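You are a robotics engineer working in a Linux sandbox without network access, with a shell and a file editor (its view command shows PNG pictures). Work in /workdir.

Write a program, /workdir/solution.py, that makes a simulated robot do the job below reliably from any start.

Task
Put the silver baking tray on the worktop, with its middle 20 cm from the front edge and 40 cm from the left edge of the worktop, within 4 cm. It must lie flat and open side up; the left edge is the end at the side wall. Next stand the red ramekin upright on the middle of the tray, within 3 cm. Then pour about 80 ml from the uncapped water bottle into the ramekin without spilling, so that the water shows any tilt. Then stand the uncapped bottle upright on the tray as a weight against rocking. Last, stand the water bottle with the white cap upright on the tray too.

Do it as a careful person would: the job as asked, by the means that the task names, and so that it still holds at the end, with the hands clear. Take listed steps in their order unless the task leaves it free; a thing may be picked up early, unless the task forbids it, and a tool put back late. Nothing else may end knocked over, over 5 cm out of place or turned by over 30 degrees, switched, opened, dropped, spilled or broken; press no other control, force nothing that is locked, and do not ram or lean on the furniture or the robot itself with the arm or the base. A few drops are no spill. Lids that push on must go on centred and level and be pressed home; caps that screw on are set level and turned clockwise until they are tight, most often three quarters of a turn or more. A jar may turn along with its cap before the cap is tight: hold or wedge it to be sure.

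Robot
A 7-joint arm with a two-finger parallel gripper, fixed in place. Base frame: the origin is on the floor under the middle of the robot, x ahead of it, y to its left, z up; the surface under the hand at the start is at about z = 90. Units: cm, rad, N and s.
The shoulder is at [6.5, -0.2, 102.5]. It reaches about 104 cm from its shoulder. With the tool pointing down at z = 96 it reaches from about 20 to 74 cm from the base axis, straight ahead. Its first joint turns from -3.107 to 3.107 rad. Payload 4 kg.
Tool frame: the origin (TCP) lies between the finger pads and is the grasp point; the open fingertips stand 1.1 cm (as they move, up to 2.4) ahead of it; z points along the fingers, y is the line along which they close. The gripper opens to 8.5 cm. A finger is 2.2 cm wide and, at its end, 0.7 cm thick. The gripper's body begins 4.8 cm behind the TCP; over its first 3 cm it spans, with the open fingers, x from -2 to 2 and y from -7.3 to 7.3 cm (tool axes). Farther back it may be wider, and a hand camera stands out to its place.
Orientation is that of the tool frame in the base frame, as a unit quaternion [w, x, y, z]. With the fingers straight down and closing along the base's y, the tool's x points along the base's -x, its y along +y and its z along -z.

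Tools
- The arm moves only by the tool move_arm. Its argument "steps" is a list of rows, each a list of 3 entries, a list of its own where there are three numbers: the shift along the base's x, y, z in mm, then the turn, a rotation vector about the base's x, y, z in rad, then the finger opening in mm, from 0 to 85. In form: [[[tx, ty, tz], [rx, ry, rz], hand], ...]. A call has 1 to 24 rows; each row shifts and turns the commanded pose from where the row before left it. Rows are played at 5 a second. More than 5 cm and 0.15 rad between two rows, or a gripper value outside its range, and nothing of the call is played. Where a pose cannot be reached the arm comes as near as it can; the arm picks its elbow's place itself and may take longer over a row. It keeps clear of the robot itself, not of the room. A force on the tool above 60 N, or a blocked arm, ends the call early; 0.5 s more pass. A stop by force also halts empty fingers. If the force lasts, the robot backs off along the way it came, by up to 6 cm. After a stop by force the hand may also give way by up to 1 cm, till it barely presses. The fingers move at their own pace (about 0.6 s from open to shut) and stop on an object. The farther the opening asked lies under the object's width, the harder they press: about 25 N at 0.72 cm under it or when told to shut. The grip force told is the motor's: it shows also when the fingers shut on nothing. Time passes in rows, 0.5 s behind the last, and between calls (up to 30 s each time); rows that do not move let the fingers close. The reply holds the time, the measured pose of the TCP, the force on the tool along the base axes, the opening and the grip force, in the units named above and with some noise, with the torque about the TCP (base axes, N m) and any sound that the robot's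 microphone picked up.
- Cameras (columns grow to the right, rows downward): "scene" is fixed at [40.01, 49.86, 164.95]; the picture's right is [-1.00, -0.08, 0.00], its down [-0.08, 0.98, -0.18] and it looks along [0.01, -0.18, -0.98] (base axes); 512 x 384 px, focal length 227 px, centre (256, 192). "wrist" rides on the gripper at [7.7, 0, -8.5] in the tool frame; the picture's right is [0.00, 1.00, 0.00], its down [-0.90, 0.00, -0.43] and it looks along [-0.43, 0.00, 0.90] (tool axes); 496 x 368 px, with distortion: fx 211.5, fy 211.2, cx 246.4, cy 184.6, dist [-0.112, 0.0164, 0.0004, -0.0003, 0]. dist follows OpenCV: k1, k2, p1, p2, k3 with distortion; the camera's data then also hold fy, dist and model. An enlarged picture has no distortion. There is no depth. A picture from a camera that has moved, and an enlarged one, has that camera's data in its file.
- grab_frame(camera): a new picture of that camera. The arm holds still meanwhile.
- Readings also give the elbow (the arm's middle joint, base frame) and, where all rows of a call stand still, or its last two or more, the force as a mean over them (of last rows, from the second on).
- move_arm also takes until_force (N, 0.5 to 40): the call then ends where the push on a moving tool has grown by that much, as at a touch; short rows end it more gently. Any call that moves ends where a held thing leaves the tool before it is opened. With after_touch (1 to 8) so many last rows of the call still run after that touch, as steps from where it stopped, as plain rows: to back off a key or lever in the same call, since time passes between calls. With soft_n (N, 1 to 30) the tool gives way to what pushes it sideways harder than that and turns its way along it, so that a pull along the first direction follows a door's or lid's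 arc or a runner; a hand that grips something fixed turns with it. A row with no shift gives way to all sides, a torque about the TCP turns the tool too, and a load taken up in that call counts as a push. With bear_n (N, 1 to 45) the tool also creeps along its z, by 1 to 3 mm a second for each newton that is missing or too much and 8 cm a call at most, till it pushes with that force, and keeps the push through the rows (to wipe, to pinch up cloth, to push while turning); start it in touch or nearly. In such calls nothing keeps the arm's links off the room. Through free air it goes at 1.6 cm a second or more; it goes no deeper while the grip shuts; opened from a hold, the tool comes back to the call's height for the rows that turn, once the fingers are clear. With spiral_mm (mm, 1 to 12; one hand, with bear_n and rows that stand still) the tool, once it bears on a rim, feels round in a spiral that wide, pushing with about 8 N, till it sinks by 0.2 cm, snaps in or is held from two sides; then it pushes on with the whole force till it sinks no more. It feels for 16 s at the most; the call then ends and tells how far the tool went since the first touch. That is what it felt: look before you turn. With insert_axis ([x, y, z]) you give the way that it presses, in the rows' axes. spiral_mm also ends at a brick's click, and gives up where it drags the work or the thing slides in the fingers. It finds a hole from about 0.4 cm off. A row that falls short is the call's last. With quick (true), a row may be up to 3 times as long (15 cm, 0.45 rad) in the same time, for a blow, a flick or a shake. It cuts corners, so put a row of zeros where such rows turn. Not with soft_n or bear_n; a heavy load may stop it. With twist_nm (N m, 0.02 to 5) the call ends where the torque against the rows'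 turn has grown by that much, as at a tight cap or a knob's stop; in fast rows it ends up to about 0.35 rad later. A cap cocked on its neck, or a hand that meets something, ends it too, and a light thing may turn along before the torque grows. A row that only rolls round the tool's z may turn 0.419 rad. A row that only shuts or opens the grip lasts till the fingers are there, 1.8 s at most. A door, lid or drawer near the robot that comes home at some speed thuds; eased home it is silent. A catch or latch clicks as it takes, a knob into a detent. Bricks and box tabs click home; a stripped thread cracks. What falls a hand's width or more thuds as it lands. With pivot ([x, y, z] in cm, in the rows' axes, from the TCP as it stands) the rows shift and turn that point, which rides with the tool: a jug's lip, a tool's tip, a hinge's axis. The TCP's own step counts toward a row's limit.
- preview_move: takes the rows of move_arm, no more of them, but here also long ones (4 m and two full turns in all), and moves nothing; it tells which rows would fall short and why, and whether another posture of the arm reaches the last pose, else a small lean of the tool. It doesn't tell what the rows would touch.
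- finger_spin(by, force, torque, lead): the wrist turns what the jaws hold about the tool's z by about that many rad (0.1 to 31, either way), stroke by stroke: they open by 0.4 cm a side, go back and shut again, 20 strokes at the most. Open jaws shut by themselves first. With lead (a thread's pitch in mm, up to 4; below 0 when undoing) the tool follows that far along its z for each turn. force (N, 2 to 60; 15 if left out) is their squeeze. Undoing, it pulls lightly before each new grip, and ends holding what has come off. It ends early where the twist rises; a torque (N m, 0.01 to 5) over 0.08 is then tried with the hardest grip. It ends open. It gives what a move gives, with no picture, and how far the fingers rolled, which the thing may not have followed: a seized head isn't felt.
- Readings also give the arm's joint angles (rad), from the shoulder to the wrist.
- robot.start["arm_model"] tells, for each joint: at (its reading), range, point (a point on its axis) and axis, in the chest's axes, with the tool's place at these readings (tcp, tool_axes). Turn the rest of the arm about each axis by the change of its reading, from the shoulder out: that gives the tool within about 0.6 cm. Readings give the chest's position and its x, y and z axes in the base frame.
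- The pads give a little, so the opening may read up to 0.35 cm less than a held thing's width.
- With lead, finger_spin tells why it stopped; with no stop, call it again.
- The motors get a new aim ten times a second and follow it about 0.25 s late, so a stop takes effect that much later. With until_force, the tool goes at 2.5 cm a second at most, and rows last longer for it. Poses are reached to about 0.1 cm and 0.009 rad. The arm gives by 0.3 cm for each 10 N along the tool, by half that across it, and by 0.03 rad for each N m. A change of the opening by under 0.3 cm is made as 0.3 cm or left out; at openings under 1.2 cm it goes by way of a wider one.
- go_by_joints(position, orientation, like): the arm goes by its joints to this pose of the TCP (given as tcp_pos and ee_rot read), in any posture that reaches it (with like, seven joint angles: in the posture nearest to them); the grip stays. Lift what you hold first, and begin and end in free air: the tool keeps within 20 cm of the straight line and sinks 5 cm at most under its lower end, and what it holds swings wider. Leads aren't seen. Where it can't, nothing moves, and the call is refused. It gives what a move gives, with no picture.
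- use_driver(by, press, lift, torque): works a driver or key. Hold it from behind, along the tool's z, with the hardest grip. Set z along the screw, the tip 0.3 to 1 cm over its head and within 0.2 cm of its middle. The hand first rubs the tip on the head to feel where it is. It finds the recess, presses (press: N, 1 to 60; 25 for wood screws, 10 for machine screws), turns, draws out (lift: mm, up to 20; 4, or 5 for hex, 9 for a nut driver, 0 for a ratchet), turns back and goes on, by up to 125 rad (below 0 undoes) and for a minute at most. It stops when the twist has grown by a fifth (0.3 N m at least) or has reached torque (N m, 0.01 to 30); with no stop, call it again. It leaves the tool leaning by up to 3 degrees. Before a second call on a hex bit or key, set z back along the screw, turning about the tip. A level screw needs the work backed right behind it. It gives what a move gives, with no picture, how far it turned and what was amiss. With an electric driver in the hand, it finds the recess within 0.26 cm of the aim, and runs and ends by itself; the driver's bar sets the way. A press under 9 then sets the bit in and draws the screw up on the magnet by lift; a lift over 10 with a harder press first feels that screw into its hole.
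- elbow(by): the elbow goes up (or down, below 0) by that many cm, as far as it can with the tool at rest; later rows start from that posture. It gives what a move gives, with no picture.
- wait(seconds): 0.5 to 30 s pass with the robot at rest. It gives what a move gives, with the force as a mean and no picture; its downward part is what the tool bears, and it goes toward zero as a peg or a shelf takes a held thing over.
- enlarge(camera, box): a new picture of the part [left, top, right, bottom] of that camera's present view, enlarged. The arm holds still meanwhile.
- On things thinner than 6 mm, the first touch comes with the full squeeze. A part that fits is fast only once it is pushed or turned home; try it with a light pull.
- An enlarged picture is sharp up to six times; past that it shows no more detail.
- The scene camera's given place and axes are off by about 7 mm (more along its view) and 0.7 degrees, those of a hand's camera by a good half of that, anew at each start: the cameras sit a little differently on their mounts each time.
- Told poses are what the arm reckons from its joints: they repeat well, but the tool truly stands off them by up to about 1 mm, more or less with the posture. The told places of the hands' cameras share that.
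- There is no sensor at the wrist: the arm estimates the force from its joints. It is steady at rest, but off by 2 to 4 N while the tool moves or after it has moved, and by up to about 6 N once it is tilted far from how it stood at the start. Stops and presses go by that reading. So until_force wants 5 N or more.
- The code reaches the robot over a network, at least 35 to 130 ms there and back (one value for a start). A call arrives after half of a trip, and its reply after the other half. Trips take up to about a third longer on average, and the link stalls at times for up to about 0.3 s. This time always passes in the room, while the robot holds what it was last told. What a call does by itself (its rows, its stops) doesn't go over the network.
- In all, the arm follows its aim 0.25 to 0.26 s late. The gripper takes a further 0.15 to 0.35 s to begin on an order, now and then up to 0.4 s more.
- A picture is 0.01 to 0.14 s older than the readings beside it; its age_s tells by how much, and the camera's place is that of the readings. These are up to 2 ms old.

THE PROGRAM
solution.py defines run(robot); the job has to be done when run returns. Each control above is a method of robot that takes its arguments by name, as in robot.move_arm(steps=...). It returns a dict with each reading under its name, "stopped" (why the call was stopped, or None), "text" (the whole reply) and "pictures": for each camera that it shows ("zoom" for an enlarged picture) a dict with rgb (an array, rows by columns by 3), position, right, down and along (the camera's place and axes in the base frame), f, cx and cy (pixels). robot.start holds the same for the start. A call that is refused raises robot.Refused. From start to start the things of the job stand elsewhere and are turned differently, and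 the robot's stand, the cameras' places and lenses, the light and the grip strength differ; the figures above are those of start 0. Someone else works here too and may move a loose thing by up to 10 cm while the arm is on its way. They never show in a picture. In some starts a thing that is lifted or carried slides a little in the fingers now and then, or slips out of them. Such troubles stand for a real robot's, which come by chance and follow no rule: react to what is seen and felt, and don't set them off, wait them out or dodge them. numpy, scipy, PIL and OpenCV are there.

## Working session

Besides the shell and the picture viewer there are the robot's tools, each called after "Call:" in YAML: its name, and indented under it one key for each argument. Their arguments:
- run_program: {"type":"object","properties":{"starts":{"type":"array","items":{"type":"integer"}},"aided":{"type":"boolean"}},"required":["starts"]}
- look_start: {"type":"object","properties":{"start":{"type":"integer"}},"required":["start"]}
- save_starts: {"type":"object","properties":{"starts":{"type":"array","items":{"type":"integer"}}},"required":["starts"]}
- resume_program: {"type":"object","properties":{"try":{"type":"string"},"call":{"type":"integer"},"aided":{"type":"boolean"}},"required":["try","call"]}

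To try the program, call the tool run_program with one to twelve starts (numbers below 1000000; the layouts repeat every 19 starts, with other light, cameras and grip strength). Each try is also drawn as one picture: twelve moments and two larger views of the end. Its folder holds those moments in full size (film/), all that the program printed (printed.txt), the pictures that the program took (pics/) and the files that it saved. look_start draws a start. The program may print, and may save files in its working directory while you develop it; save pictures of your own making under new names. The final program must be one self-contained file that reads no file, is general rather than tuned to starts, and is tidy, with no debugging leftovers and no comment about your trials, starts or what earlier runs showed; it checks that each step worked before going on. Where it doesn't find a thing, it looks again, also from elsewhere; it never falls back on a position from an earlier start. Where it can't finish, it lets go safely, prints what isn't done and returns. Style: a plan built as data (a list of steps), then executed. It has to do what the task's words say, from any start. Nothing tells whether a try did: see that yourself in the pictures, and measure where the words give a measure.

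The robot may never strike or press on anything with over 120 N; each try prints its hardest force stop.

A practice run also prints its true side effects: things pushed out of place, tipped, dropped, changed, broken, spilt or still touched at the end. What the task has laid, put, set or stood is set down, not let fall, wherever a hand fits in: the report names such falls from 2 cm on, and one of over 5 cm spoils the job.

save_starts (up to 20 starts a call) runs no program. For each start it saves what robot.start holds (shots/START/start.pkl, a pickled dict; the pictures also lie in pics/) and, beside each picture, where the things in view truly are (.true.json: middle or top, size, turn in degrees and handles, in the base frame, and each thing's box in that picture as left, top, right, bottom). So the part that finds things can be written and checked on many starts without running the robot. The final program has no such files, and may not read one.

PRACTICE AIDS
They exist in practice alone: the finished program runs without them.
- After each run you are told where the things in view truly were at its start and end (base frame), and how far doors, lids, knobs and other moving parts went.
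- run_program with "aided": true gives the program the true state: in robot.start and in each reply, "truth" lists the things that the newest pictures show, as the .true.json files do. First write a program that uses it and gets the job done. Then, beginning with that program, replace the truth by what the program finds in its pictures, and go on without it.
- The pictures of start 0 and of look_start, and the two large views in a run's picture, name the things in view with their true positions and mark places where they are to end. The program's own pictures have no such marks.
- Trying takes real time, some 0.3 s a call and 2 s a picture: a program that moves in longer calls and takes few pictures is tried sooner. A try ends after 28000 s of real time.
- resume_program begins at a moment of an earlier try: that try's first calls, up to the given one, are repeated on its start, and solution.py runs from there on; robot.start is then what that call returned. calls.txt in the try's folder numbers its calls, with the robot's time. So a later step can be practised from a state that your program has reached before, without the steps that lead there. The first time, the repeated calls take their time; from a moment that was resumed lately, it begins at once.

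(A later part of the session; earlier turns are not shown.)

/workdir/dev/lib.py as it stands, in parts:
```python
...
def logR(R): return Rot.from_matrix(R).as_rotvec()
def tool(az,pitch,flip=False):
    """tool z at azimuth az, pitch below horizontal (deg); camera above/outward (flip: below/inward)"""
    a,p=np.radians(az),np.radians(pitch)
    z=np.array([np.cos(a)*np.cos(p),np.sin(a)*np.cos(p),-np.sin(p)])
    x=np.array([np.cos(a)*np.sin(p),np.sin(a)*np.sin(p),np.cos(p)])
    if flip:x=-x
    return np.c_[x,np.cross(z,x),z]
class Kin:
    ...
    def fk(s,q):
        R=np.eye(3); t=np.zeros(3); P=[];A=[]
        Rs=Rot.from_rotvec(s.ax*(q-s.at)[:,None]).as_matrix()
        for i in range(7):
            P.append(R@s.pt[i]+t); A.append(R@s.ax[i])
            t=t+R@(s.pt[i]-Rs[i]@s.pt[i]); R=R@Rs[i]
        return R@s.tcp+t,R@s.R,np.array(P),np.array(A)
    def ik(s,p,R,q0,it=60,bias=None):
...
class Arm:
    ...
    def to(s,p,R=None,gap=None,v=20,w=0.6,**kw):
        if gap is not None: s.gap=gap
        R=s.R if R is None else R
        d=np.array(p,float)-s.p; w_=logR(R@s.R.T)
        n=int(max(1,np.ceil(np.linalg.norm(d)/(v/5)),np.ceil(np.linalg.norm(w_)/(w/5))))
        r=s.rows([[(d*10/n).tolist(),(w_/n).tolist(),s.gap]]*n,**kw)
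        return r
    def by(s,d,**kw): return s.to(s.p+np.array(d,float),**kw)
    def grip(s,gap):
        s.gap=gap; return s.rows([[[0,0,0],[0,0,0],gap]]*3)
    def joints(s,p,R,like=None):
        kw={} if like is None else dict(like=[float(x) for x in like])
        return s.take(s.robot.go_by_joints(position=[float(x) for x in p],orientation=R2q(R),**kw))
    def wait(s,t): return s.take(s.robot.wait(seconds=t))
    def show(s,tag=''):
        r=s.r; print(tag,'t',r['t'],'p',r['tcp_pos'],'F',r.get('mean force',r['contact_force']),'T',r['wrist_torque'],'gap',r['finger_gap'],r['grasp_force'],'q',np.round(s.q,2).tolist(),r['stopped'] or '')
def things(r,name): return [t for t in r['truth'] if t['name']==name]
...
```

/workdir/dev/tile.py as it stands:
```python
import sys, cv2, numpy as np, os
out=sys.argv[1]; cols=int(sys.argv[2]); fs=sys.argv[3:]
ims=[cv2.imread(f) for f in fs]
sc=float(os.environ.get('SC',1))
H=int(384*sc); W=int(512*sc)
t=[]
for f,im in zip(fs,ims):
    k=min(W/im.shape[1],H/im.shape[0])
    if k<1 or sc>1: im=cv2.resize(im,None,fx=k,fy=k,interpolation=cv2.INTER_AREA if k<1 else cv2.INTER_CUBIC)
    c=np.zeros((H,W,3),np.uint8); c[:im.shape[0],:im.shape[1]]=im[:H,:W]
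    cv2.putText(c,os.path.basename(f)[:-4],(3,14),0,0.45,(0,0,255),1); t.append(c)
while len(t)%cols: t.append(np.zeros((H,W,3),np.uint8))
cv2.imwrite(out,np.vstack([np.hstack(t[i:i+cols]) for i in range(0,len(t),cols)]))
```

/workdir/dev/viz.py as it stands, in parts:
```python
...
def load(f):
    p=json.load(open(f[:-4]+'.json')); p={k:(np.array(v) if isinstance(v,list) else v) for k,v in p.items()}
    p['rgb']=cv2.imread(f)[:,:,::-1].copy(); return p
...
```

```bash
cd /workdir/dev; cat > mast.py <<'E'
import pickle; from viz import *; from lib import *
def ray(i,u,v):
    p=pickle.load(open(f'/workdir/shots/{i}/start.pkl','rb'))['pictures']['scene']
    d=p['along']+p['right']*(u-p['cx'])/p['f']+p['down']*(v-p['cy'])/p['f']; return p['position'],d
for i,u,v in [(11,298,182),(12,368,227),(4,383,272),(14,330,172)]:
    o,d=ray(i,u,v); print(i,[(z,(o+d*(z-o[2])/d[2])[:2].round(1)) for z in(75,80,85,90)])
for u,v in [(130,325),(100,135),(93,85),(110,75),(133,78)]:
    o,d=ray(9,u,v); print((u,v),[(o+d*(y-o[1])/d[1]).round(1) for y in(8,14)])
E
python3 mast.py; cd ..; cat > solution.py <<'E'
import sys,pickle; sys.path.insert(0,'/workdir/dev')
from lib import *
def run(robot):
    a=Arm(robot)
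    def J(p,R):
        p=np.array(p,float); w=p-31*R[:,2]; az=np.arctan2(w[1],w[0]-6); rel=(np.arctan2(-R[0,1],R[1,1])-az)
        side=R[2,2]>-.6
        q,e=a.kin.ik(p,R,[az,.3,0,1.6,-1.2*side,1.4,2.3 if side else rel])
        try: t=a.r['t']; a.joints(p,R,like=q); print('ok',p,q.round(2),a.q.round(2),round(a.r['t']-t,1))
        except robot.Refused as x: print('REFUSED',p,q.round(2),round(e,2),x)
    a.by([0,0,121-a.p[2]])
    J([10,42,125],tool(95,62))
    J([28,28,127],tool(45,60))
    J([10,42,125],tool(95,62))
    J([14,45,122],tool(95,62))
    J([28,28,127],tool(45,60))
    J([36,30,116],tool(135,90))
    J([33,14,116],tool(135,90))
    J([33,-15,118],tool(60,24))
    J([48,-14,118],tool(88,24))
    J([47,-3,117],tool(80,18))
    J([28,28,127],tool(45,60))
    J([47,-3,117],tool(80,18))
    J([21,53,113],tool(135,90))
    J([47,-3,117],tool(80,18))
E
```

```text
11 [(75, array([-3.6, 17.8])), (80, array([-2.2, 19.6])), (85, array([-0.7, 21.3])), (90, array([ 0.7, 23.1]))]
12 [(75, array([-3.3, 17.4])), (80, array([-1.9, 20. ])), (85, array([-0.5, 22.7])), (90, array([ 0.9, 25.3]))]
4 [(75, array([-5.4, 19.4])), (80, array([-4.8, 21.9])), (85, array([-4.2, 24.5])), (90, array([-3.6, 27. ]))]
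14 [(75, array([ 3.2, 22.8])), (80, array([ 5.7, 24.6])), (85, array([ 8.2, 26.4])), (90, array([10.7, 28.2]))]
(130, 325) [array([-3.7,  8. , 84.1]), array([-5.8, 14. , 78.7])]
(100, 135) [array([ -2.5,   8. , 142.8]), array([ -4.5,  14. , 142.2])]
(93, 85) [array([ -2. ,   8. , 154.2]), array([ -4.1,  14. , 154.6])]
(110, 75) [array([  2. ,   8. , 156.4]), array([  0.3,  14. , 157. ])]
(133, 78) [array([  6.9,   8. , 155.9]), array([  5.6,  14. , 156.4])]
```

Call:
run_program:
  starts: [38]

```text
start 38: the program ran to its end; ended at 54 s after 15 calls; force stops 0; side effects: none; picture: runs/012_start38/film.png
truly, at the start (base frame, cm): baking tray middle [46.7, 53.7, 90.9], turned -45.0 degrees; worktop end top [28.3, 60.8, 90.0], turned -45.0 degrees; ramekin middle [39.4, 33.2, 92.3], turned -135.0 degrees; baking sheet top [46.7, 53.7, 90.4], turned -45.0 degrees; water bottle middle [49.5, 9.5, 99.6], turned 172.0 degrees; water bottle middle [64.8, 12.0, 99.6], turned 117.0 degrees; bottle cap middle [64.8, 12.0, 108.9], turned 117.0 degrees; bottle cap middle [62.2, 1.4, 90.7], turned -45.0 degrees
truly, at the end (base frame, cm): baking tray middle [46.7, 53.7, 90.9], turned -45.0 degrees; worktop end top [28.3, 60.8, 90.0], turned -45.0 degrees; ramekin middle [39.4, 33.2, 92.3], turned -135.0 degrees; baking sheet top [46.7, 53.7, 90.4], turned -45.0 degrees; water bottle middle [49.5, 9.5, 99.6], turned 172.0 degrees; water bottle middle [64.8, 12.0, 99.6], turned 117.0 degrees; bottle cap middle [64.8, 12.0, 108.9], turned 117.0 degrees; bottle cap middle [62.2, 1.4, 90.7], turned -45.0 degrees
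truly, parts that move: dial turns from 0 (shut) to 355 (open) degrees: 0 at the start, 0 to 0 on the way, 0 at the end
REFUSED [ 10.  42. 125.] [-1.26 -0.79 -0.77  0.72 -1.35  2.04 -3.05] 49.86 it found no way there; nothing moved
ok [ 28.  28. 127.] [ 1.15 -0.23  0.11  1.46  0.15  1.4  -0.24] [ 1.11 -0.23  0.08  1.46  0.14  1.4  -0.23] 9.4
REFUSED [ 10.  42. 125.] [-1.26 -0.79 -0.77  0.72 -1.35  2.04 -3.05] 49.86 it found no way there; nothing moved
REFUSED [ 14.  45. 122.] [ 1.07  0.03 -0.21  1.39 -0.18  1.27  0.39] 0.0 it found no way there; nothing moved
ok [ 28.  28. 127.] [ 1.15 -0.23  0.11  1.46  0.15  1.4  -0.24] [ 1.11 -0.23  0.08  1.46  0.14  1.4  -0.23] 0.8
ok [ 36.  30. 116.] [ 0.43  0.31 -0.53  1.16  0.16  1.71  1.43] [ 0.45  0.31 -0.51  1.16  0.15  1.7   1.44] 5.5
ok [ 33.  14. 116.] [ 0.22 -0.02 -0.25  1.51 -0.    1.65  1.89] [ 0.18 -0.02 -0.29  1.51 -0.    1.65  1.89] 2.1
ok [ 33. -15. 118.] [-1.3   0.3  -0.05  1.66 -0.83  1.98  2.28] [-1.28  0.3  -0.03  1.66 -0.83  1.98  2.29] 4.6
ok [ 48. -14. 118.] [-1.01  0.77 -0.49  0.95 -0.71  2.04  1.91] [-1.01  0.76 -0.49  0.96 -0.71  2.05  1.92] 2.5
ok [ 47.  -3. 117.] [-0.76  0.48 -0.05  1.52 -1.01  1.89  2.18] [-0.78  0.49 -0.07  1.52 -1.    1.88  2.17] 2.2
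ok [ 28.  28. 127.] [ 1.15 -0.23  0.11  1.46  0.15  1.4  -0.24] [ 1.06 -0.22  0.05  1.46  0.12  1.4  -0.21] 7.6
ok [ 47.  -3. 117.] [-0.76  0.48 -0.05  1.52 -1.01  1.89  2.18] [-0.76  0.49 -0.04  1.52 -1.01  1.89  2.18] 7.7
ok [ 21.  53. 113.] [ 1.08  0.68 -0.61  0.7   0.38  1.84  0.88] [ 1.1   0.68 -0.58  0.69  0.37  1.84  0.89] 5.4
ok [ 47.  -3. 117.] [-0.76  0.48 -0.05  1.52 -1.01  1.89  2.18] [-0.79  0.48 -0.09  1.52 -1.    1.87  2.17] 5.4
```

```bash
cd /workdir
cat >> dev/lib.py <<'E'
def posture(kin,p,R):
    p=np.array(p,float); w=p-31*R[:,2]-[6.5,0,102.5]; az=np.arctan2(w[1],w[0]); D=min(np.linalg.norm(w),72)
    q4=np.arccos(np.clip((D*D-42**2-31.4**2)/(2*42*31.4),-1,1)); q2=np.arctan2(np.hypot(w[0],w[1]),w[2])-np.arctan2(31.4*np.sin(q4),42+31.4*np.cos(q4))
    seeds=[np.array([az,q2,0,q4,a,1.3,b]) for a in(-1.6,-.8,0,.8,1.6) for b in np.arange(-2.5,2.6,1)]
    q=min(seeds,key=lambda q:-np.trace(kin.fk(q)[1].T@R))
    W=np.diag([1,1,.02,1,1,1,1])
    for k in range(60):
        pp,RR,P,A=kin.fk(q); e=np.r_[p-pp,20*logR(R@RR.T)]
        if np.linalg.norm(e)<.02:break
        J=np.vstack([np.cross(A,pp-P).T,20*A.T]); dq=W@J.T@np.linalg.solve(J@W@J.T+.5*np.eye(6),e)
        q=np.clip(q+dq*min(1,.3/np.abs(dq).max()),kin.rng[:,0],kin.rng[:,1])
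    return q,np.linalg.norm(e)
E
cat > solution.py <<'E'
import sys,pickle; sys.path.insert(0,'/workdir/dev')
from lib import *
def run(robot):
    a=Arm(robot); D={'start':robot.start}
    def snap(tag,box=None):
        r=robot.grab_frame(camera='wrist'); w=r['pictures']['wrist']; D[tag]=dict(pic=w,truth=r['truth'],p=a.p,R=a.R,q=a.q,gap=a.r['finger_gap'])
        if box is not None: D[tag]['zoom']=robot.enlarge(camera='wrist',box=box)['pictures']['zoom']
        return r
    def chk(p,tag):
        if np.linalg.norm(a.p-p)>.5 or a.r['stopped']: a.show('SHORT '+tag); raise SystemExit
    def J(p,R):
        q,e=posture(a.kin,p,R)
        try: a.joints(p,R,like=q)
        except robot.Refused: print('REFUSED',p,q.round(2),e); raise SystemExit
        chk(p,'J')
    near=lambda r,b:min([np.array(t['centre']) for t in things(r,'water bottle')],key=lambda c:np.linalg.norm(c[:2]-b[:2]))*[1,1,0]+[0,0,90]
    try:
        if a.p[2]<121: a.by([0,0,121-a.p[2]])
        J([28,28,127],tool(45,60)); r=snap('over')
        J([21,39,122],tool(110,58)); snap('left')
        v=np.array([.7071,.7071,0])
        tr=np.array(things(robot.start,'baking tray')[0]['centre']); rk=np.array(things(robot.start,'ramekin')[0]['centre'])
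        g=rk-v*4.2; g[2]=116; J(g,tool(135,90)); g[2]=103; a.to(g,tool(135,90),gap=45); chk(g,'ram'); snap('ram')
        g[2]=116; a.to(g,tool(135,90),gap=85); g=tr-v*13; g[2]=112; J(g,tool(135,90)); g[2]=103; a.to(g,tool(135,90),gap=45); chk(g,'tray'); snap('tray')
        g[2]=118; a.to(g,tool(110,75),gap=85)
        J([33,-15,118],tool(60,26)); r=snap('b1')
        bs=sorted([np.array(t['centre']) for t in things(r,'water bottle')],key=lambda c:c[0]-c[1])
        J([50,-10,118],tool(88,32)); snap('b2')
        b=near(r,bs[0])
        az=80; R=tool(az,18); d=np.array([np.cos(np.radians(az)),np.sin(np.radians(az)),0])
        p=b-d*13+[0,0,27]; J(p,R); b=near(snap('high'),b)
        p=b-d*13+[0,0,11]; a.to(p,R); chk(p,'pre'); b=near(snap('pre'),b)
        p=b-d*6+[0,0,9]; a.to(p,R); chk(p,'near'); b=near(snap('near'),b)
        p=b+[0,0,9]; a.to(p,R,v=6); snap('at'); a.grip(0); snap('grip'); a.to(p+[0,0,2.5],R,v=4); a.wait(1); snap('held',[120,0,372,260])
        a.to(p,R,v=3); a.grip(85); a.to(p-d*8,R,v=8)
    except SystemExit: pass
    finally:
        pickle.dump(D,open('data.pkl','wb'))
E
```

```text
(no output)
```

Call:
run_program:
  starts: [38,39]
  aided: true

```text
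start 38: the program ran to its end; ended at 49 s after 34 calls; force stops 0; side effects: water broken; picture: runs/013_start38/film.png
truly, at the start (base frame, cm): baking tray middle [46.7, 53.7, 90.9], turned -45.0 degrees; worktop end top [28.3, 60.8, 90.0], turned -45.0 degrees; ramekin middle [39.4, 33.2, 92.3], turned -135.0 degrees; baking sheet top [46.7, 53.7, 90.4], turned -45.0 degrees; water bottle middle [49.5, 9.5, 99.6], turned 172.0 degrees; water bottle middle [64.8, 12.0, 99.6], turned 117.0 degrees; bottle cap middle [64.8, 12.0, 108.9], turned 117.0 degrees; bottle cap middle [62.2, 1.4, 90.7], turned -45.0 degrees
truly, at the end (base frame, cm): baking tray middle [46.7, 53.7, 90.9], turned -45.0 degrees; worktop end top [28.3, 60.8, 90.0], turned -45.0 degrees; ramekin middle [39.4, 33.2, 92.3], turned -135.0 degrees; baking sheet top [46.7, 53.7, 90.4], turned -45.0 degrees; water bottle middle [49.6, 9.6, 99.6], turned 172.0 degrees; water bottle middle [64.8, 12.0, 99.6], turned 117.0 degrees; bottle cap middle [62.2, 1.4, 90.7], turned -45.0 degrees; bottle cap middle [64.8, 12.0, 108.9], turned 117.0 degrees; top tool unit drawer middle [78.0, 8.5, 77.0], slid to 0.0 (shut 0.0, open 47.5)
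truly, parts that move: top tool unit drawer slides from 0 (shut) to 475 (open) mm: 0 at the start, 0 to 0 on the way, 0 at the end

start 39: the program ran to its end; ended at 50 s after 34 calls; force stops 0; side effects: water broken; picture: runs/013_start39/film.png
truly, at the start (base frame, cm): baking tray middle [49.7, 46.2, 90.9], turned 135.0 degrees; worktop end top [28.3, 53.8, 90.0], turned -45.0 degrees; ramekin middle [36.3, 18.1, 92.3], turned -132.0 degrees; baking sheet top [49.7, 46.2, 90.4], turned 135.0 degrees; water bottle middle [47.6, 12.3, 99.6], turned 137.0 degrees; water bottle middle [60.4, 7.4, 99.6], turned 64.0 degrees; bottle cap middle [60.4, 7.4, 108.9], turned 64.0 degrees
truly, at the end (base frame, cm): baking tray middle [49.7, 46.2, 90.9], turned 135.0 degrees; worktop end top [28.3, 53.8, 90.0], turned -45.0 degrees; ramekin middle [36.3, 18.1, 92.3], turned -132.0 degrees; baking sheet top [49.7, 46.2, 90.4], turned 135.0 degrees; water bottle middle [47.6, 12.4, 99.6], turned 135.0 degrees; water bottle middle [60.4, 7.4, 99.6], turned 64.0 degrees; bottle cap middle [60.4, 7.4, 108.9], turned 64.0 degrees
truly, parts that move: dial turns from 0 (shut) to 355 (open) degrees: 0 at the start, 0 to 0 on the way, 0 at the end
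```

```bash
cd /workdir; python3 -c "
import pickle
for s in (38,39):
    D=pickle.load(open(f'runs/013_start{s}/data.pkl','rb'))
    for k in ('at','grip','held'): print(s,k,D[k]['gap'],D[k]['p'],[(t['centre'],t['tilt'],t['size']) for t in D[k]['truth'] if t['name']=='water bottle'][:1], [ {a:b for a,b in t.items() if a not in ('name','centre','size','yaw','tilt','foot_top_z','box')} for t in D[k]['truth'] if t['name']=='water bottle'])
"; rm dev/t.png; SC=0.75 python3 dev/tile.py dev/t.png 4 $(ls runs/013_start38/pics/*.png | tail -4) $(ls runs/013_start39/pics/*.png | tail -4)
```

```text
38 at 8.52 [49.51  9.5  98.97] [([49.5, 9.5, 99.6], 0, [6.3, 6.1, 19.3])] [{}, {}]
38 grip 5.04 [49.52  9.42 99.02] [([49.6, 9.6, 99.7], 0, [6.3, 6.1, 19.3])] [{}, {}]
38 held 5.04 [ 49.52   9.57 101.48] [([49.6, 9.7, 102.1], 0, [6.3, 6.1, 19.3])] [{}, {}]
39 at 8.53 [47.62 12.37 98.97] [([47.6, 12.3, 99.6], 0, [6.3, 6.1, 19.3])] [{}, {}]
39 grip 5.39 [47.59 12.33 99.01] [([47.6, 12.3, 99.6], 0, [6.3, 6.1, 19.3])] [{}, {}]
39 held 5.36 [ 47.64  12.3  101.52] [([47.7, 12.3, 102.1], 0, [6.3, 6.1, 19.3])] [{}, {}]
```

View /workdir/dev/t.png

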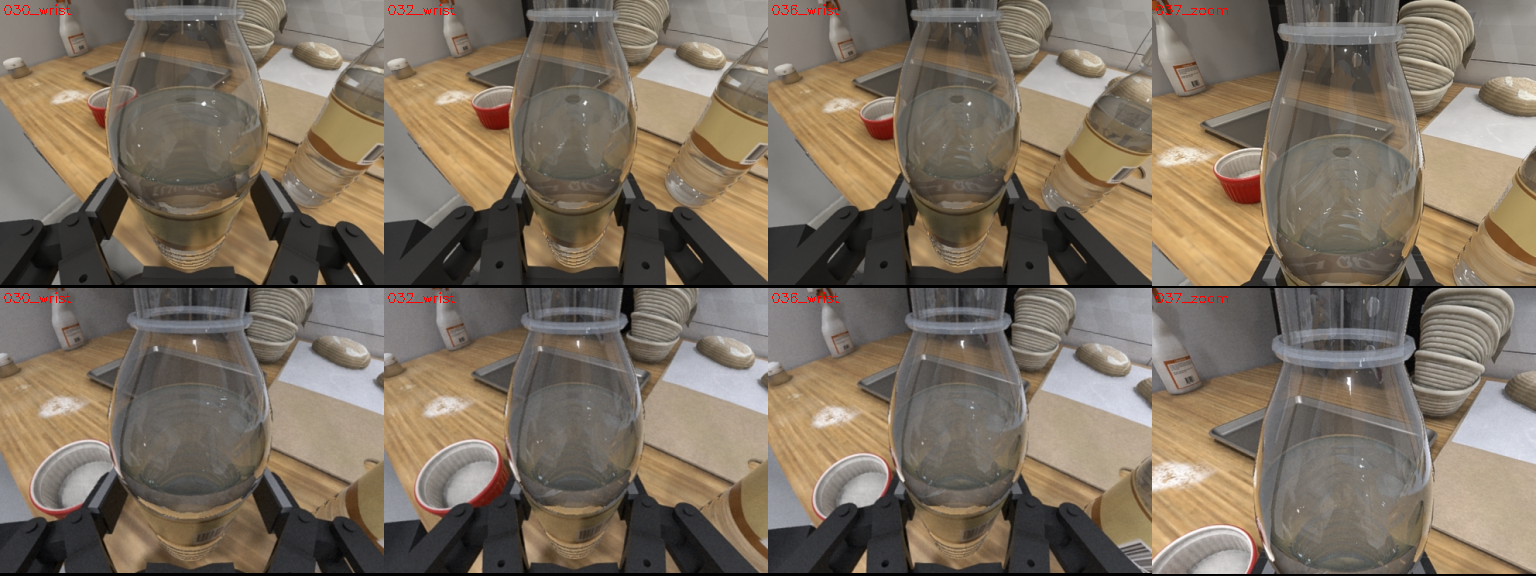

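```bash
cd /workdir; tail -12 runs/013_start38/calls.txt | tr '\n' ';'
cat > solution.py <<'E'
import sys,pickle; sys.path.insert(0,'/workdir/dev')
from lib import *
def run(robot):
    a=Arm(robot)
    for g in (62,60,59,58,57,56):
        a.grip(g); a.grip(g); print(g,a.r['finger_gap'],a.r['grasp_force']); a.grip(70)
    a.grip(57); p=a.p.copy(); R=a.R.copy(); a.to(p+[0,0,4],R,v=4)
    T=lambda tag:print(tag,a.r['finger_gap'],a.r['grasp_force'],a.p,[(t['centre'],t['tilt']) for t in a.r['truth'] if t['name']=='water bottle'][:1])
    robot.grab_frame(camera='wrist'); T('up')
    a.to(p+[0,0,8],tool(80,18+62),w=.4); a.wait(5); T('tilt')
    a.to(p+[0,0,4],R,w=.4); T('back')
    a.to(p+[0,0,-1],R,v=1,until_force=6); a.show('down'); T('down'); a.grip(85); T('open')
E
```

```text
23 37.7 s grab_frame;24 39.5 s move_arm;25 39.5 s grab_frame;26 41.3 s move_arm;27 41.3 s grab_frame;28 42.7 s move_arm;29 44.2 s wait;30 44.3 s grab_frame;31 44.3 s enlarge;32 46.0 s move_arm;33 47.5 s move_arm;34 49.2 s move_arm;
```

Call:
resume_program:
  try: "013_start38"
  call: 25
  aided: true

```text
start 38: the program ran to its end; ended at 87 s after 26 calls; force stops 0; side effects: none; picture: runs/014_start38/film.png
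truly, at the start (base frame, cm): baking tray middle [46.7, 53.7, 90.9], turned -45.0 degrees; worktop end top [28.3, 60.8, 90.0], turned -45.0 degrees; ramekin middle [39.4, 33.2, 92.3], turned -135.0 degrees; baking sheet top [46.7, 53.7, 90.4], turned -45.0 degrees; water bottle middle [49.5, 9.5, 99.6], turned 172.0 degrees; water bottle middle [64.8, 12.0, 99.6], turned 117.0 degrees; bottle cap middle [64.8, 12.0, 108.9], turned 117.0 degrees; bottle cap middle [62.2, 1.4, 90.7], turned -45.0 degrees
truly, at the end (base frame, cm): baking tray middle [46.7, 53.7, 90.9], turned -45.0 degrees; worktop end top [28.3, 60.8, 90.0], turned -45.0 degrees; ramekin middle [39.4, 33.2, 92.3], turned -135.0 degrees; baking sheet top [46.7, 53.7, 90.4], turned -45.0 degrees; water bottle middle [49.7, 9.6, 99.6], turned 171.0 degrees; water bottle middle [64.8, 12.0, 99.6], turned 117.0 degrees; bottle cap middle [62.2, 1.4, 90.7], turned -45.0 degrees; bottle cap middle [64.8, 12.0, 108.9], turned 117.0 degrees
truly, parts that move: top tool unit drawer slides from 0 (shut) to 475 (open) mm: 0 at the start, 0 to 0 on the way, 0 at the end
62 6.24 0.8
60 6.12 7.3
59 6.12 8.0
58 6.04 12.6
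57 6.01 15.8
56 5.95 20.0
up 6.01 15.4 [ 49.57   9.44 102.99] [([49.7, 9.6, 103.6], 0)]
tilt 6.01 15.4 [ 49.59   9.49 107.06] [([49.7, 10.0, 107.3], 61)]
back 6.01 15.8 [ 49.58   9.48 102.97] [([49.7, 9.6, 103.6], 0)]
  stopped: stopped in row 22: the force on the tool changed by as much as was asked; the commanded pose now lies on the row's line, as far along as the tool got
down t 85.5 p [49.6, 9.5, 99.03] F [-2.4, 2.7, -0.7] T [-0.64, -0.38, -0.37] gap 6.01 16.1 q [-0.55, 0.68, -0.11, 1.9, -1.13, 1.4, 2.58] stopped in row 22: the force on the tool changed by as much as was asked; the commanded pose now lies on the row's line, as far along as the tool got
down 6.01 16.1 [49.6   9.5  99.03] [([49.7, 9.6, 99.7], 0)]
open 8.52 0.0 [49.6   9.5  99.04] [([49.7, 9.6, 99.6], 0)]
```

```bash
cd /workdir; cp runs/013_start38/solution.py solution.py; sed -i "s/a.grip(0); snap('grip')/a.grip(57); a.grip(57); print(a.r['finger_gap'],a.r['grasp_force']); snap('grip')/" solution.py
```

```text
(no output)
```

Call:
run_program:
  starts: [40,41,42,43,44,45,46,47,48]
  aided: true

```text
start 40: the program ran to its end; ended at 54 s after 35 calls; force stops 0; side effects: none; picture: runs/015_start40/film.png
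truly, at the start (base frame, cm): baking tray middle [43.1, 43.1, 90.9], turned -45.0 degrees; worktop end top [24.7, 50.2, 90.0], turned -45.0 degrees; ramekin middle [39.3, 16.7, 92.3], turned 147.0 degrees; baking sheet top [43.1, 43.1, 90.4], turned -45.0 degrees; water bottle middle [43.2, 4.3, 99.6], turned -115.0 degrees; water bottle middle [56.2, 5.7, 99.6], turned 23.0 degrees; bottle cap middle [56.2, 5.7, 108.9], turned 23.0 degrees; bottle cap middle [58.7, -9.2, 90.7], turned -45.0 degrees
truly, at the end (base frame, cm): baking tray middle [43.1, 43.1, 90.9], turned -45.0 degrees; worktop end top [24.7, 50.2, 90.0], turned -45.0 degrees; ramekin middle [39.3, 16.7, 92.3], turned 147.0 degrees; baking sheet top [43.1, 43.1, 90.4], turned -45.0 degrees; water bottle middle [43.2, 4.4, 99.6], turned -115.0 degrees; water bottle middle [56.2, 5.7, 99.6], turned 23.0 degrees; bottle cap middle [58.7, -9.2, 90.7], turned -45.0 degrees; bottle cap middle [56.2, 5.7, 108.9], turned 23.0 degrees
truly, parts that move: dial turns from 0 (shut) to 355 (open) degrees: 0 at the start, 0 to 0 on the way, 0 at the end; top tool unit drawer slides from 0 (shut) to 475 (open) mm: 0 at the start, 0 to 0 on the way, 0 at the end
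6.01 15.1

start 41: the program ran to its end; ended at 52 s after 35 calls; force stops 0; side effects: none; picture: runs/015_start41/film.png
truly, at the start (base frame, cm): baking tray middle [47.9, 48.2, 90.9], turned 134.0 degrees; worktop end top [28.3, 53.8, 90.0], turned -45.0 degrees; ramekin middle [36.3, 18.7, 92.3], turned 39.0 degrees; baking sheet top [47.9, 48.2, 90.4], turned 134.0 degrees; water bottle middle [46.7, 14.2, 99.6], turned -45.0 degrees; water bottle middle [53.7, 18.7, 99.6], turned -42.0 degrees; bottle cap middle [53.7, 18.7, 108.9], turned -42.0 degrees
truly, at the end (base frame, cm): baking tray middle [47.9, 48.2, 90.9], turned 134.0 degrees; worktop end top [28.3, 53.8, 90.0], turned -45.0 degrees; ramekin middle [36.3, 18.7, 92.3], turned 39.0 degrees; baking sheet top [47.9, 48.2, 90.4], turned 134.0 degrees; water bottle middle [46.6, 14.3, 99.6], turned -45.0 degrees; water bottle middle [53.7, 18.7, 99.6], turned -42.0 degrees; bottle cap middle [53.7, 18.7, 108.9], turned -42.0 degrees; bottle cap middle [62.2, -5.6, 90.7], turned -45.0 degrees
truly, parts that move: dial turns from 0 (shut) to 355 (open) degrees: 0 at the start, 0 to 0 on the way, 0 at the end
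6.0 9.4

start 42: the program ran to its end; ended at 52 s after 35 calls; force stops 0; side effects: none; picture: runs/015_start42/film.png
truly, at the start (base frame, cm): baking tray middle [50.2, 50.2, 90.9], turned -45.0 degrees; worktop end top [31.8, 57.3, 90.0], turned -45.0 degrees; ramekin middle [41.7, 25.9, 92.3], turned -79.0 degrees; baking sheet top [50.2, 50.2, 90.4], turned -45.0 degrees; water bottle middle [51.2, 15.3, 99.6], turned 170.0 degrees; water bottle middle [63.9, 18.3, 99.6], turned 14.0 degrees; bottle cap middle [63.9, 18.3, 108.9], turned 14.0 degrees; bottle cap middle [65.8, -2.1, 90.7], turned -45.0 degrees
truly, at the end (base frame, cm): baking tray middle [50.2, 50.2, 90.9], turned -45.0 degrees; worktop end top [31.8, 57.3, 90.0], turned -45.0 degrees; ramekin middle [41.7, 25.9, 92.3], turned -79.0 degrees; baking sheet top [50.2, 50.2, 90.4], turned -45.0 degrees; water bottle middle [51.2, 15.4, 99.6], turned 170.0 degrees; water bottle middle [63.9, 18.3, 99.6], turned 14.0 degrees; bottle cap middle [65.8, -2.1, 90.7], turned -45.0 degrees; bottle cap middle [63.9, 18.3, 108.9], turned 14.0 degrees
truly, parts that move: dial turns from 0 (shut) to 355 (open) degrees: 0 at the start, 0 to 0 on the way, 0 at the end
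6.01 14.7

start 43: the program ran to its end; ended at 51 s after 35 calls; force stops 0; side effects: none; picture: runs/015_start43/film.png
truly, at the start (base frame, cm): baking tray middle [46.6, 53.8, 90.9], turned -45.0 degrees; worktop end top [28.3, 60.8, 90.0], turned -45.0 degrees; ramekin middle [35.1, 26.8, 92.3], turned 4.0 degrees; baking sheet top [46.6, 53.8, 90.4], turned -45.0 degrees; water bottle middle [48.6, 13.2, 99.6], turned -125.0 degrees; water bottle middle [69.5, 14.0, 99.6], turned -53.0 degrees; bottle cap middle [69.5, 14.0, 108.9], turned -53.0 degrees; bottle cap middle [62.2, 1.4, 90.7], turned -45.0 degrees
truly, at the end (base frame, cm): baking tray middle [46.6, 53.8, 90.9], turned -45.0 degrees; worktop end top [28.3, 60.8, 90.0], turned -45.0 degrees; ramekin middle [35.1, 26.8, 92.3], turned 4.0 degrees; baking sheet top [46.6, 53.8, 90.4], turned -45.0 degrees; water bottle middle [48.7, 13.3, 99.6], turned -127.0 degrees; water bottle middle [69.5, 14.0, 99.6], turned -53.0 degrees; bottle cap middle [69.5, 14.0, 108.9], turned -53.0 degrees
truly, parts that move: top tool unit drawer slides from 0 (shut) to 475 (open) mm: 0 at the start, 0 to 0 on the way, 0 at the end
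5.96 9.5

start 44: the program ran to its end; ended at 50 s after 35 calls; force stops 0; side effects: none; picture: runs/015_start44/film.png
truly, at the start (base frame, cm): baking tray middle [46.7, 46.7, 90.9], turned -45.0 degrees; worktop end top [28.3, 53.8, 90.0], turned -45.0 degrees; ramekin middle [38.1, 25.4, 92.3], turned 130.0 degrees; baking sheet top [46.7, 46.7, 90.4], turned -45.0 degrees; water bottle middle [45.1, 7.9, 99.6], turned 110.0 degrees; water bottle middle [61.3, 4.1, 99.6], turned 144.0 degrees; bottle cap middle [61.3, 4.1, 108.9], turned 144.0 degrees; bottle cap middle [62.2, -5.6, 90.7], turned -45.0 degrees
truly, at the end (base frame, cm): baking tray middle [46.7, 46.7, 90.9], turned -45.0 degrees; worktop end top [28.3, 53.8, 90.0], turned -45.0 degrees; ramekin middle [38.1, 25.4, 92.3], turned 130.0 degrees; baking sheet top [46.7, 46.7, 90.4], turned -45.0 degrees; water bottle middle [45.1, 7.9, 99.6], turned 110.0 degrees; water bottle middle [61.3, 4.1, 99.6], turned 144.0 degrees; bottle cap middle [61.3, 4.1, 108.9], turned 144.0 degrees; bottle cap middle [62.2, -5.6, 90.7], turned -45.0 degrees; top tool unit drawer middle [78.0, 1.5, 77.0], slid to 0.0 (shut 0.0, open 47.5)
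truly, parts that move: dial turns from 0 (shut) to 355 (open) degrees: 0 at the start, 0 to 0 on the way, 0 at the end; top tool unit drawer slides from 0 (shut) to 475 (open) mm: 0 at the start, 0 to 0 on the way, 0 at the end
6.03 8.9

start 45: the program ran to its end; ended at 52 s after 35 calls; force stops 0; side effects: none; picture: runs/015_start45/film.png
truly, at the start (base frame, cm): baking tray middle [50.2, 50.2, 90.9], turned -45.0 degrees; worktop end top [31.8, 57.3, 90.0], turned -45.0 degrees; ramekin middle [41.1, 19.4, 92.3], turned 119.0 degrees; baking sheet top [50.2, 50.2, 90.4], turned -45.0 degrees; water bottle middle [50.2, 8.2, 99.6], turned -9.0 degrees; water bottle middle [67.1, 11.1, 99.6], turned -3.0 degrees
truly, at the end (base frame, cm): baking tray middle [50.2, 50.2, 90.9], turned -45.0 degrees; worktop end top [31.8, 57.3, 90.0], turned -45.0 degrees; ramekin middle [41.1, 19.4, 92.3], turned 119.0 degrees; baking sheet top [50.2, 50.2, 90.4], turned -45.0 degrees; water bottle middle [50.3, 8.3, 99.6], turned -7.0 degrees; water bottle middle [67.1, 11.1, 99.6], turned -3.0 degrees; bottle cap middle [65.8, -2.1, 90.7], turned -45.0 degrees; bottle cap middle [67.1, 11.1, 108.9], turned -3.0 degrees; top tool unit drawer middle [81.5, 5.0, 77.0], slid to 0.0 (shut 0.0, open 47.5)
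truly, parts that move: dial turns from 0 (shut) to 355 (open) degrees: 0 at the start, 0 to 0 on the way, 0 at the end; top tool unit drawer slides from 0 (shut) to 475 (open) mm: 0 at the start, 0 to 0 on the way, 0 at the end
6.04 12.8

start 46: the program ran to its end; ended at 50 s after 35 calls; force stops 0; side effects: none; picture: runs/015_start46/film.png
truly, at the start (base frame, cm): baking tray middle [46.7, 39.6, 90.9], turned -45.0 degrees; worktop end top [28.3, 46.7, 90.0], turned -45.0 degrees; ramekin middle [34.1, 10.1, 92.3], turned -19.0 degrees; baking sheet top [46.7, 39.6, 90.4], turned -45.0 degrees; water bottle middle [48.2, 2.8, 99.6], turned 119.0 degrees; water bottle middle [67.4, 0.4, 99.6], turned 97.0 degrees; bottle cap middle [67.4, 0.4, 108.9], turned 97.0 degrees
truly, at the end (base frame, cm): baking tray middle [46.7, 39.6, 90.9], turned -45.0 degrees; worktop end top [28.3, 46.7, 90.0], turned -45.0 degrees; ramekin middle [34.1, 10.1, 92.3], turned -19.0 degrees; baking sheet top [46.7, 39.6, 90.4], turned -45.0 degrees; water bottle middle [48.1, 3.0, 99.6], turned 120.0 degrees; water bottle middle [67.4, 0.4, 99.6], turned 97.0 degrees; bottle cap middle [62.2, -12.7, 90.7], turned -45.0 degrees; bottle cap middle [67.4, 0.4, 108.9], turned 97.0 degrees
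truly, parts that move: dial turns from 0 (shut) to 355 (open) degrees: 0 at the start, 0 to 0 on the way, 0 at the end; spray bottle trigger turns from 0 (shut) to 20 (open) degrees: -0 at the start, -0 to -0 on the way, -0 at the end; top tool unit drawer slides from 0 (shut) to 475 (open) mm: 0 at the start, 0 to 0 on the way, 0 at the end
6.08 9.4

start 47: the program ran to its end; ended at 52 s after 35 calls; force stops 0; side effects: none; picture: runs/015_start47/film.png
truly, at the start (base frame, cm): baking tray middle [46.7, 46.7, 90.9], turned -45.0 degrees; worktop end top [28.3, 53.8, 90.0], turned -45.0 degrees; ramekin middle [34.3, 22.1, 92.3], turned -103.0 degrees; baking sheet top [46.7, 46.7, 90.4], turned -45.0 degrees; water bottle middle [48.9, 7.1, 99.6], turned -180.0 degrees; water bottle middle [67.6, 3.3, 99.6], turned 178.0 degrees; bottle cap middle [67.6, 3.3, 108.9], turned 178.0 degrees
truly, at the end (base frame, cm): baking tray middle [46.7, 46.7, 90.9], turned -45.0 degrees; worktop end top [28.3, 53.8, 90.0], turned -45.0 degrees; ramekin middle [34.3, 22.1, 92.3], turned -103.0 degrees; baking sheet top [46.7, 46.7, 90.4], turned -45.0 degrees; water bottle middle [48.9, 7.2, 99.6], turned -179.0 degrees; water bottle middle [67.6, 3.3, 99.6], turned 178.0 degrees; bottle cap middle [62.2, -5.6, 90.7], turned -45.0 degrees; bottle cap middle [67.6, 3.3, 108.9], turned 178.0 degrees; top tool unit drawer middle [78.0, 1.5, 77.0], slid to 0.0 (shut 0.0, open 47.5)
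truly, parts that move: dial turns from 0 (shut) to 355 (open) degrees: 0 at the start, 0 to 0 on the way, 0 at the end; top tool unit drawer slides from 0 (shut) to 475 (open) mm: 0 at the start, 0 to 0 on the way, 0 at the end
6.01 9.7

start 48: the program ran to its end; ended at 49 s after 35 calls; force stops 0; side effects: none; picture: runs/015_start48/film.png
truly, at the start (base frame, cm): baking tray middle [54.4, 43.7, 90.9], turned -44.0 degrees; worktop end top [31.8, 50.2, 90.0], turned -45.0 degrees; ramekin middle [41.9, 17.4, 92.3], turned -130.0 degrees; baking sheet top [54.4, 43.7, 90.4], turned -44.0 degrees; water bottle middle [53.0, 10.1, 99.6], turned 41.0 degrees; water bottle middle [62.9, 4.2, 99.6], turned -154.0 degrees
truly, at the end (base frame, cm): baking tray middle [54.4, 43.7, 90.9], turned -44.0 degrees; worktop end top [31.8, 50.2, 90.0], turned -45.0 degrees; ramekin middle [41.9, 17.4, 92.3], turned -130.0 degrees; baking sheet top [54.4, 43.7, 90.4], turned -44.0 degrees; water bottle middle [52.9, 10.1, 99.6], turned 42.0 degrees; water bottle middle [62.9, 4.2, 99.6], turned -154.0 degrees; bottle cap middle [62.9, 4.2, 108.9], turned -154.0 degrees
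truly, parts that move: dial turns from 0 (shut) to 355 (open) degrees: 0 at the start, 0 to 0 on the way, 0 at the end
6.04 11.0
```

Call:
run_program:
  starts: [49,50,51,52,53,54,55,56]
  aided: true

```text
start 49: the program ran to its end; ended at 52 s after 35 calls; force stops 0; side effects: none; picture: runs/016_start49/film.png
truly, at the start (base frame, cm): baking tray middle [50.2, 43.2, 90.9], turned -45.0 degrees; worktop end top [31.8, 50.2, 90.0], turned -45.0 degrees; ramekin middle [38.0, 19.9, 92.3], turned 146.0 degrees; baking sheet top [50.2, 43.2, 90.4], turned -45.0 degrees; water bottle middle [46.0, 9.5, 99.6], turned 20.0 degrees; water bottle middle [59.9, 4.5, 99.6], turned 62.0 degrees; bottle cap middle [59.9, 4.5, 108.9], turned 62.0 degrees; bottle cap middle [65.8, -9.2, 90.7], turned -45.0 degrees
truly, at the end (base frame, cm): baking tray middle [50.2, 43.2, 90.9], turned -45.0 degrees; worktop end top [31.8, 50.2, 90.0], turned -45.0 degrees; ramekin middle [38.0, 19.9, 92.3], turned 146.0 degrees; baking sheet top [50.2, 43.2, 90.4], turned -45.0 degrees; water bottle middle [46.0, 9.6, 99.6], turned 19.0 degrees; water bottle middle [59.9, 4.5, 99.6], turned 62.0 degrees; bottle cap middle [59.9, 4.5, 108.9], turned 62.0 degrees
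truly, parts that move: dial turns from 0 (shut) to 355 (open) degrees: 0 at the start, 0 to 0 on the way, 0 at the end; top tool unit drawer slides from 0 (shut) to 475 (open) mm: 0 at the start, 0 to 0 on the way, 0 at the end
6.04 12.9

start 50: the program ran to its end; ended at 50 s after 35 calls; force stops 0; side effects: none; picture: runs/016_start50/film.png
truly, at the start (base frame, cm): baking tray middle [49.8, 48.9, 90.9], turned 136.0 degrees; worktop end top [28.3, 53.8, 90.0], turned -45.0 degrees; ramekin middle [40.4, 22.1, 92.3], turned -133.0 degrees; baking sheet top [49.8, 48.9, 90.4], turned 136.0 degrees; water bottle middle [46.9, 11.4, 99.6], turned -117.0 degrees; water bottle middle [58.8, 9.3, 99.6], turned -175.0 degrees; bottle cap middle [58.8, 9.3, 108.9], turned -175.0 degrees; bottle cap middle [62.2, -5.6, 90.7], turned -45.0 degrees
truly, at the end (base frame, cm): baking tray middle [49.8, 48.9, 90.9], turned 136.0 degrees; worktop end top [28.3, 53.8, 90.0], turned -45.0 degrees; ramekin middle [40.4, 22.1, 92.3], turned -133.0 degrees; baking sheet top [49.8, 48.9, 90.4], turned 136.0 degrees; water bottle middle [46.9, 11.5, 99.6], turned -116.0 degrees; water bottle middle [58.8, 9.3, 99.6], turned -175.0 degrees; bottle cap middle [58.8, 9.3, 108.9], turned -175.0 degrees
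truly, parts that move: dial turns from 0 (shut) to 355 (open) degrees: 0 at the start, 0 to 0 on the way, 0 at the end; top tool unit drawer slides from 0 (shut) to 475 (open) mm: 0 at the start, 0 to 0 on the way, 0 at the end
6.04 10.5

start 51: the program ran to its end; ended at 50 s after 34 calls; force stops 0; side effects: none; picture: runs/016_start51/film.png
truly, at the start (base frame, cm): baking tray middle [36.8, 51.3, 90.9], turned -46.0 degrees; worktop end top [24.7, 57.3, 90.0], turned -45.0 degrees; ramekin middle [33.2, 26.2, 92.3], turned -45.0 degrees; baking sheet top [36.8, 51.3, 90.4], turned -46.0 degrees; water bottle middle [46.5, 20.2, 99.6], turned 101.0 degrees; water bottle middle [60.9, 12.7, 99.6], turned -123.0 degrees; bottle cap middle [60.9, 12.7, 108.9], turned -123.0 degrees
truly, at the end (base frame, cm): baking tray middle [36.8, 51.3, 90.9], turned -46.0 degrees; worktop end top [24.7, 57.3, 90.0], turned -45.0 degrees; ramekin middle [33.2, 26.2, 92.3], turned -45.0 degrees; baking sheet top [36.8, 51.3, 90.4], turned -46.0 degrees; water bottle middle [46.5, 20.2, 99.6], turned 105.0 degrees; water bottle middle [60.9, 12.7, 99.6], turned -123.0 degrees; bottle cap middle [60.9, 12.7, 108.9], turned -123.0 degrees; bottle cap middle [58.7, -2.1, 90.7], turned -45.0 degrees
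truly, parts that move: dial turns from 0 (shut) to 355 (open) degrees: 0 at the start, 0 to 0 on the way, 0 at the end
6.01 9.1

start 52: the program ran to its end; ended at 52 s after 35 calls; force stops 0; side effects: none; picture: runs/016_start52/film.png
truly, at the start (base frame, cm): baking tray middle [50.2, 50.2, 90.9], turned -45.0 degrees; worktop end top [31.8, 57.3, 90.0], turned -45.0 degrees; ramekin middle [38.9, 23.8, 92.3], turned 14.0 degrees; baking sheet top [50.2, 50.2, 90.4], turned -45.0 degrees; water bottle middle [46.8, 16.0, 99.6], turned 126.0 degrees; water bottle middle [61.8, 21.1, 99.6], turned -45.0 degrees; bottle cap middle [61.8, 21.1, 108.9], turned -45.0 degrees; bottle cap middle [65.8, -2.1, 90.7], turned -45.0 degrees
truly, at the end (base frame, cm): baking tray middle [50.2, 50.2, 90.9], turned -45.0 degrees; worktop end top [31.8, 57.3, 90.0], turned -45.0 degrees; ramekin middle [38.9, 23.8, 92.3], turned 14.0 degrees; baking sheet top [50.2, 50.2, 90.4], turned -45.0 degrees; water bottle middle [46.8, 16.0, 99.6], turned 127.0 degrees; water bottle middle [61.8, 21.1, 99.6], turned -45.0 degrees; bottle cap middle [61.8, 21.1, 108.9], turned -45.0 degrees; bottle cap middle [65.8, -2.1, 90.7], turned -45.0 degrees
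truly, parts that move: dial turns from 0 (shut) to 355 (open) degrees: 0 at the start, 0 to 0 on the way, 0 at the end; top tool unit drawer slides from 0 (shut) to 475 (open) mm: 0 at the start, 0 to 0 on the way, 0 at the end
6.0 11.5

start 53: the program ran to its end; ended at 53 s after 35 calls; force stops 0; side effects: none; picture: runs/016_start53/film.png
truly, at the start (base frame, cm): baking tray middle [44.5, 50.1, 90.9], turned -45.0 degrees; worktop end top [28.3, 53.8, 90.0], turned -45.0 degrees; ramekin middle [34.1, 20.9, 92.3], turned 173.0 degrees; baking sheet top [44.5, 50.1, 90.4], turned -45.0 degrees; water bottle middle [47.4, 7.7, 99.6], turned 60.0 degrees; water bottle middle [62.6, 8.6, 99.6], turned 97.0 degrees; bottle cap middle [62.6, 8.6, 108.9], turned 97.0 degrees; bottle cap middle [62.2, -5.6, 90.7], turned -45.0 degrees
truly, at the end (base frame, cm): baking tray middle [44.5, 50.1, 90.9], turned -45.0 degrees; worktop end top [28.3, 53.8, 90.0], turned -45.0 degrees; ramekin middle [34.1, 20.9, 92.3], turned 173.0 degrees; baking sheet top [44.5, 50.1, 90.4], turned -45.0 degrees; water bottle middle [47.4, 7.8, 99.6], turned 60.0 degrees; water bottle middle [62.6, 8.6, 99.6], turned 97.0 degrees; bottle cap middle [62.2, -5.6, 90.7], turned -45.0 degrees; bottle cap middle [62.6, 8.6, 108.9], turned 97.0 degrees
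truly, parts that move: dial turns from 0 (shut) to 355 (open) degrees: 0 at the start, 0 to 0 on the way, 0 at the end; top tool unit drawer slides from 0 (shut) to 475 (open) mm: 0 at the start, 0 to 0 on the way, 0 at the end
6.0 11.2

start 54: the program ran to its end; ended at 50 s after 35 calls; force stops 0; side effects: none; picture: runs/016_start54/film.png
truly, at the start (base frame, cm): baking tray middle [43.1, 43.2, 90.9], turned -45.0 degrees; worktop end top [24.7, 50.2, 90.0], turned -45.0 degrees; ramekin middle [28.7, 14.7, 92.3], turned -132.0 degrees; baking sheet top [43.1, 43.2, 90.4], turned -45.0 degrees; water bottle middle [46.9, 4.8, 99.6], turned 145.0 degrees; water bottle middle [55.6, -0.9, 99.6], turned -146.0 degrees
truly, at the end (base frame, cm): baking tray middle [43.1, 43.2, 90.9], turned -45.0 degrees; worktop end top [24.7, 50.2, 90.0], turned -45.0 degrees; ramekin middle [28.7, 14.7, 92.3], turned -132.0 degrees; baking sheet top [43.1, 43.2, 90.4], turned -45.0 degrees; water bottle middle [46.9, 4.9, 99.6], turned 145.0 degrees; water bottle middle [55.6, -1.1, 99.6], turned -142.0 degrees; bottle cap middle [55.6, -1.1, 108.9], turned -142.0 degrees; bottle cap middle [58.7, -9.2, 90.7], turned -45.0 degrees
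truly, parts that move: dial turns from 0 (shut) to 355 (open) degrees: 0 at the start, 0 to 0 on the way, 0 at the end; top tool unit drawer slides from 0 (shut) to 475 (open) mm: 0 at the start, 0 to 0 on the way, 0 at the end
6.0 16.3

start 55: the program ran to its end; ended at 50 s after 35 calls; force stops 0; side effects: none; picture: runs/016_start55/film.png
truly, at the start (base frame, cm): baking tray middle [50.2, 43.2, 90.9], turned -45.0 degrees; worktop end top [31.8, 50.2, 90.0], turned -45.0 degrees; ramekin middle [42.0, 18.3, 92.3], turned -150.0 degrees; baking sheet top [50.2, 43.2, 90.4], turned -45.0 degrees; water bottle middle [46.0, 4.8, 99.6], turned -112.0 degrees; water bottle middle [59.1, 14.2, 99.6], turned 10.0 degrees; bottle cap middle [59.1, 14.2, 108.9], turned 10.0 degrees
truly, at the end (base frame, cm): baking tray middle [50.2, 43.2, 90.9], turned -45.0 degrees; worktop end top [31.8, 50.2, 90.0], turned -45.0 degrees; ramekin middle [42.0, 18.3, 92.3], turned -150.0 degrees; baking sheet top [50.2, 43.2, 90.4], turned -45.0 degrees; water bottle middle [46.0, 4.9, 99.6], turned -112.0 degrees; water bottle middle [59.1, 14.2, 99.6], turned 10.0 degrees; bottle cap middle [65.8, -9.2, 90.7], turned -45.0 degrees; bottle cap middle [59.1, 14.2, 108.9], turned 10.0 degrees; top tool unit drawer middle [81.5, -2.0, 77.0], slid to 0.0 (shut 0.0, open 47.5)
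truly, parts that move: dial turns from 0 (shut) to 355 (open) degrees: 0 at the start, 0 to 0 on the way, 0 at the end; top tool unit drawer slides from 0 (shut) to 475 (open) mm: 0 at the start, 0 to 0 on the way, 0 at the end
6.04 13.7

start 56: the program ran to its end; ended at 50 s after 35 calls; force stops 0; side effects: none; picture: runs/016_start56/film.png
truly, at the start (base frame, cm): baking tray middle [46.7, 46.7, 90.9], turned -45.0 degrees; worktop end top [28.3, 53.8, 90.0], turned -45.0 degrees; ramekin middle [34.2, 19.8, 92.3], turned 101.0 degrees; baking sheet top [46.7, 46.7, 90.4], turned -45.0 degrees; water bottle middle [48.6, 17.3, 99.6], turned -23.0 degrees; water bottle middle [64.1, 5.0, 99.6], turned -134.0 degrees; bottle cap middle [64.1, 5.0, 108.9], turned -134.0 degrees; bottle cap middle [62.2, -5.6, 90.7], turned -45.0 degrees
truly, at the end (base frame, cm): baking tray middle [46.7, 46.7, 90.9], turned -45.0 degrees; worktop end top [28.3, 53.8, 90.0], turned -45.0 degrees; ramekin middle [34.2, 19.8, 92.3], turned 101.0 degrees; baking sheet top [46.7, 46.7, 90.4], turned -45.0 degrees; water bottle middle [48.7, 17.2, 99.6], turned -22.0 degrees; water bottle middle [64.1, 5.0, 99.6], turned -134.0 degrees; bottle cap middle [64.1, 5.0, 108.9], turned -134.0 degrees; bottle cap middle [62.2, -5.6, 90.7], turned -45.0 degrees
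truly, parts that move: dial turns from 0 (shut) to 355 (open) degrees: 0 at the start, 0 to 0 on the way, 0 at the end
5.96 7.8
```

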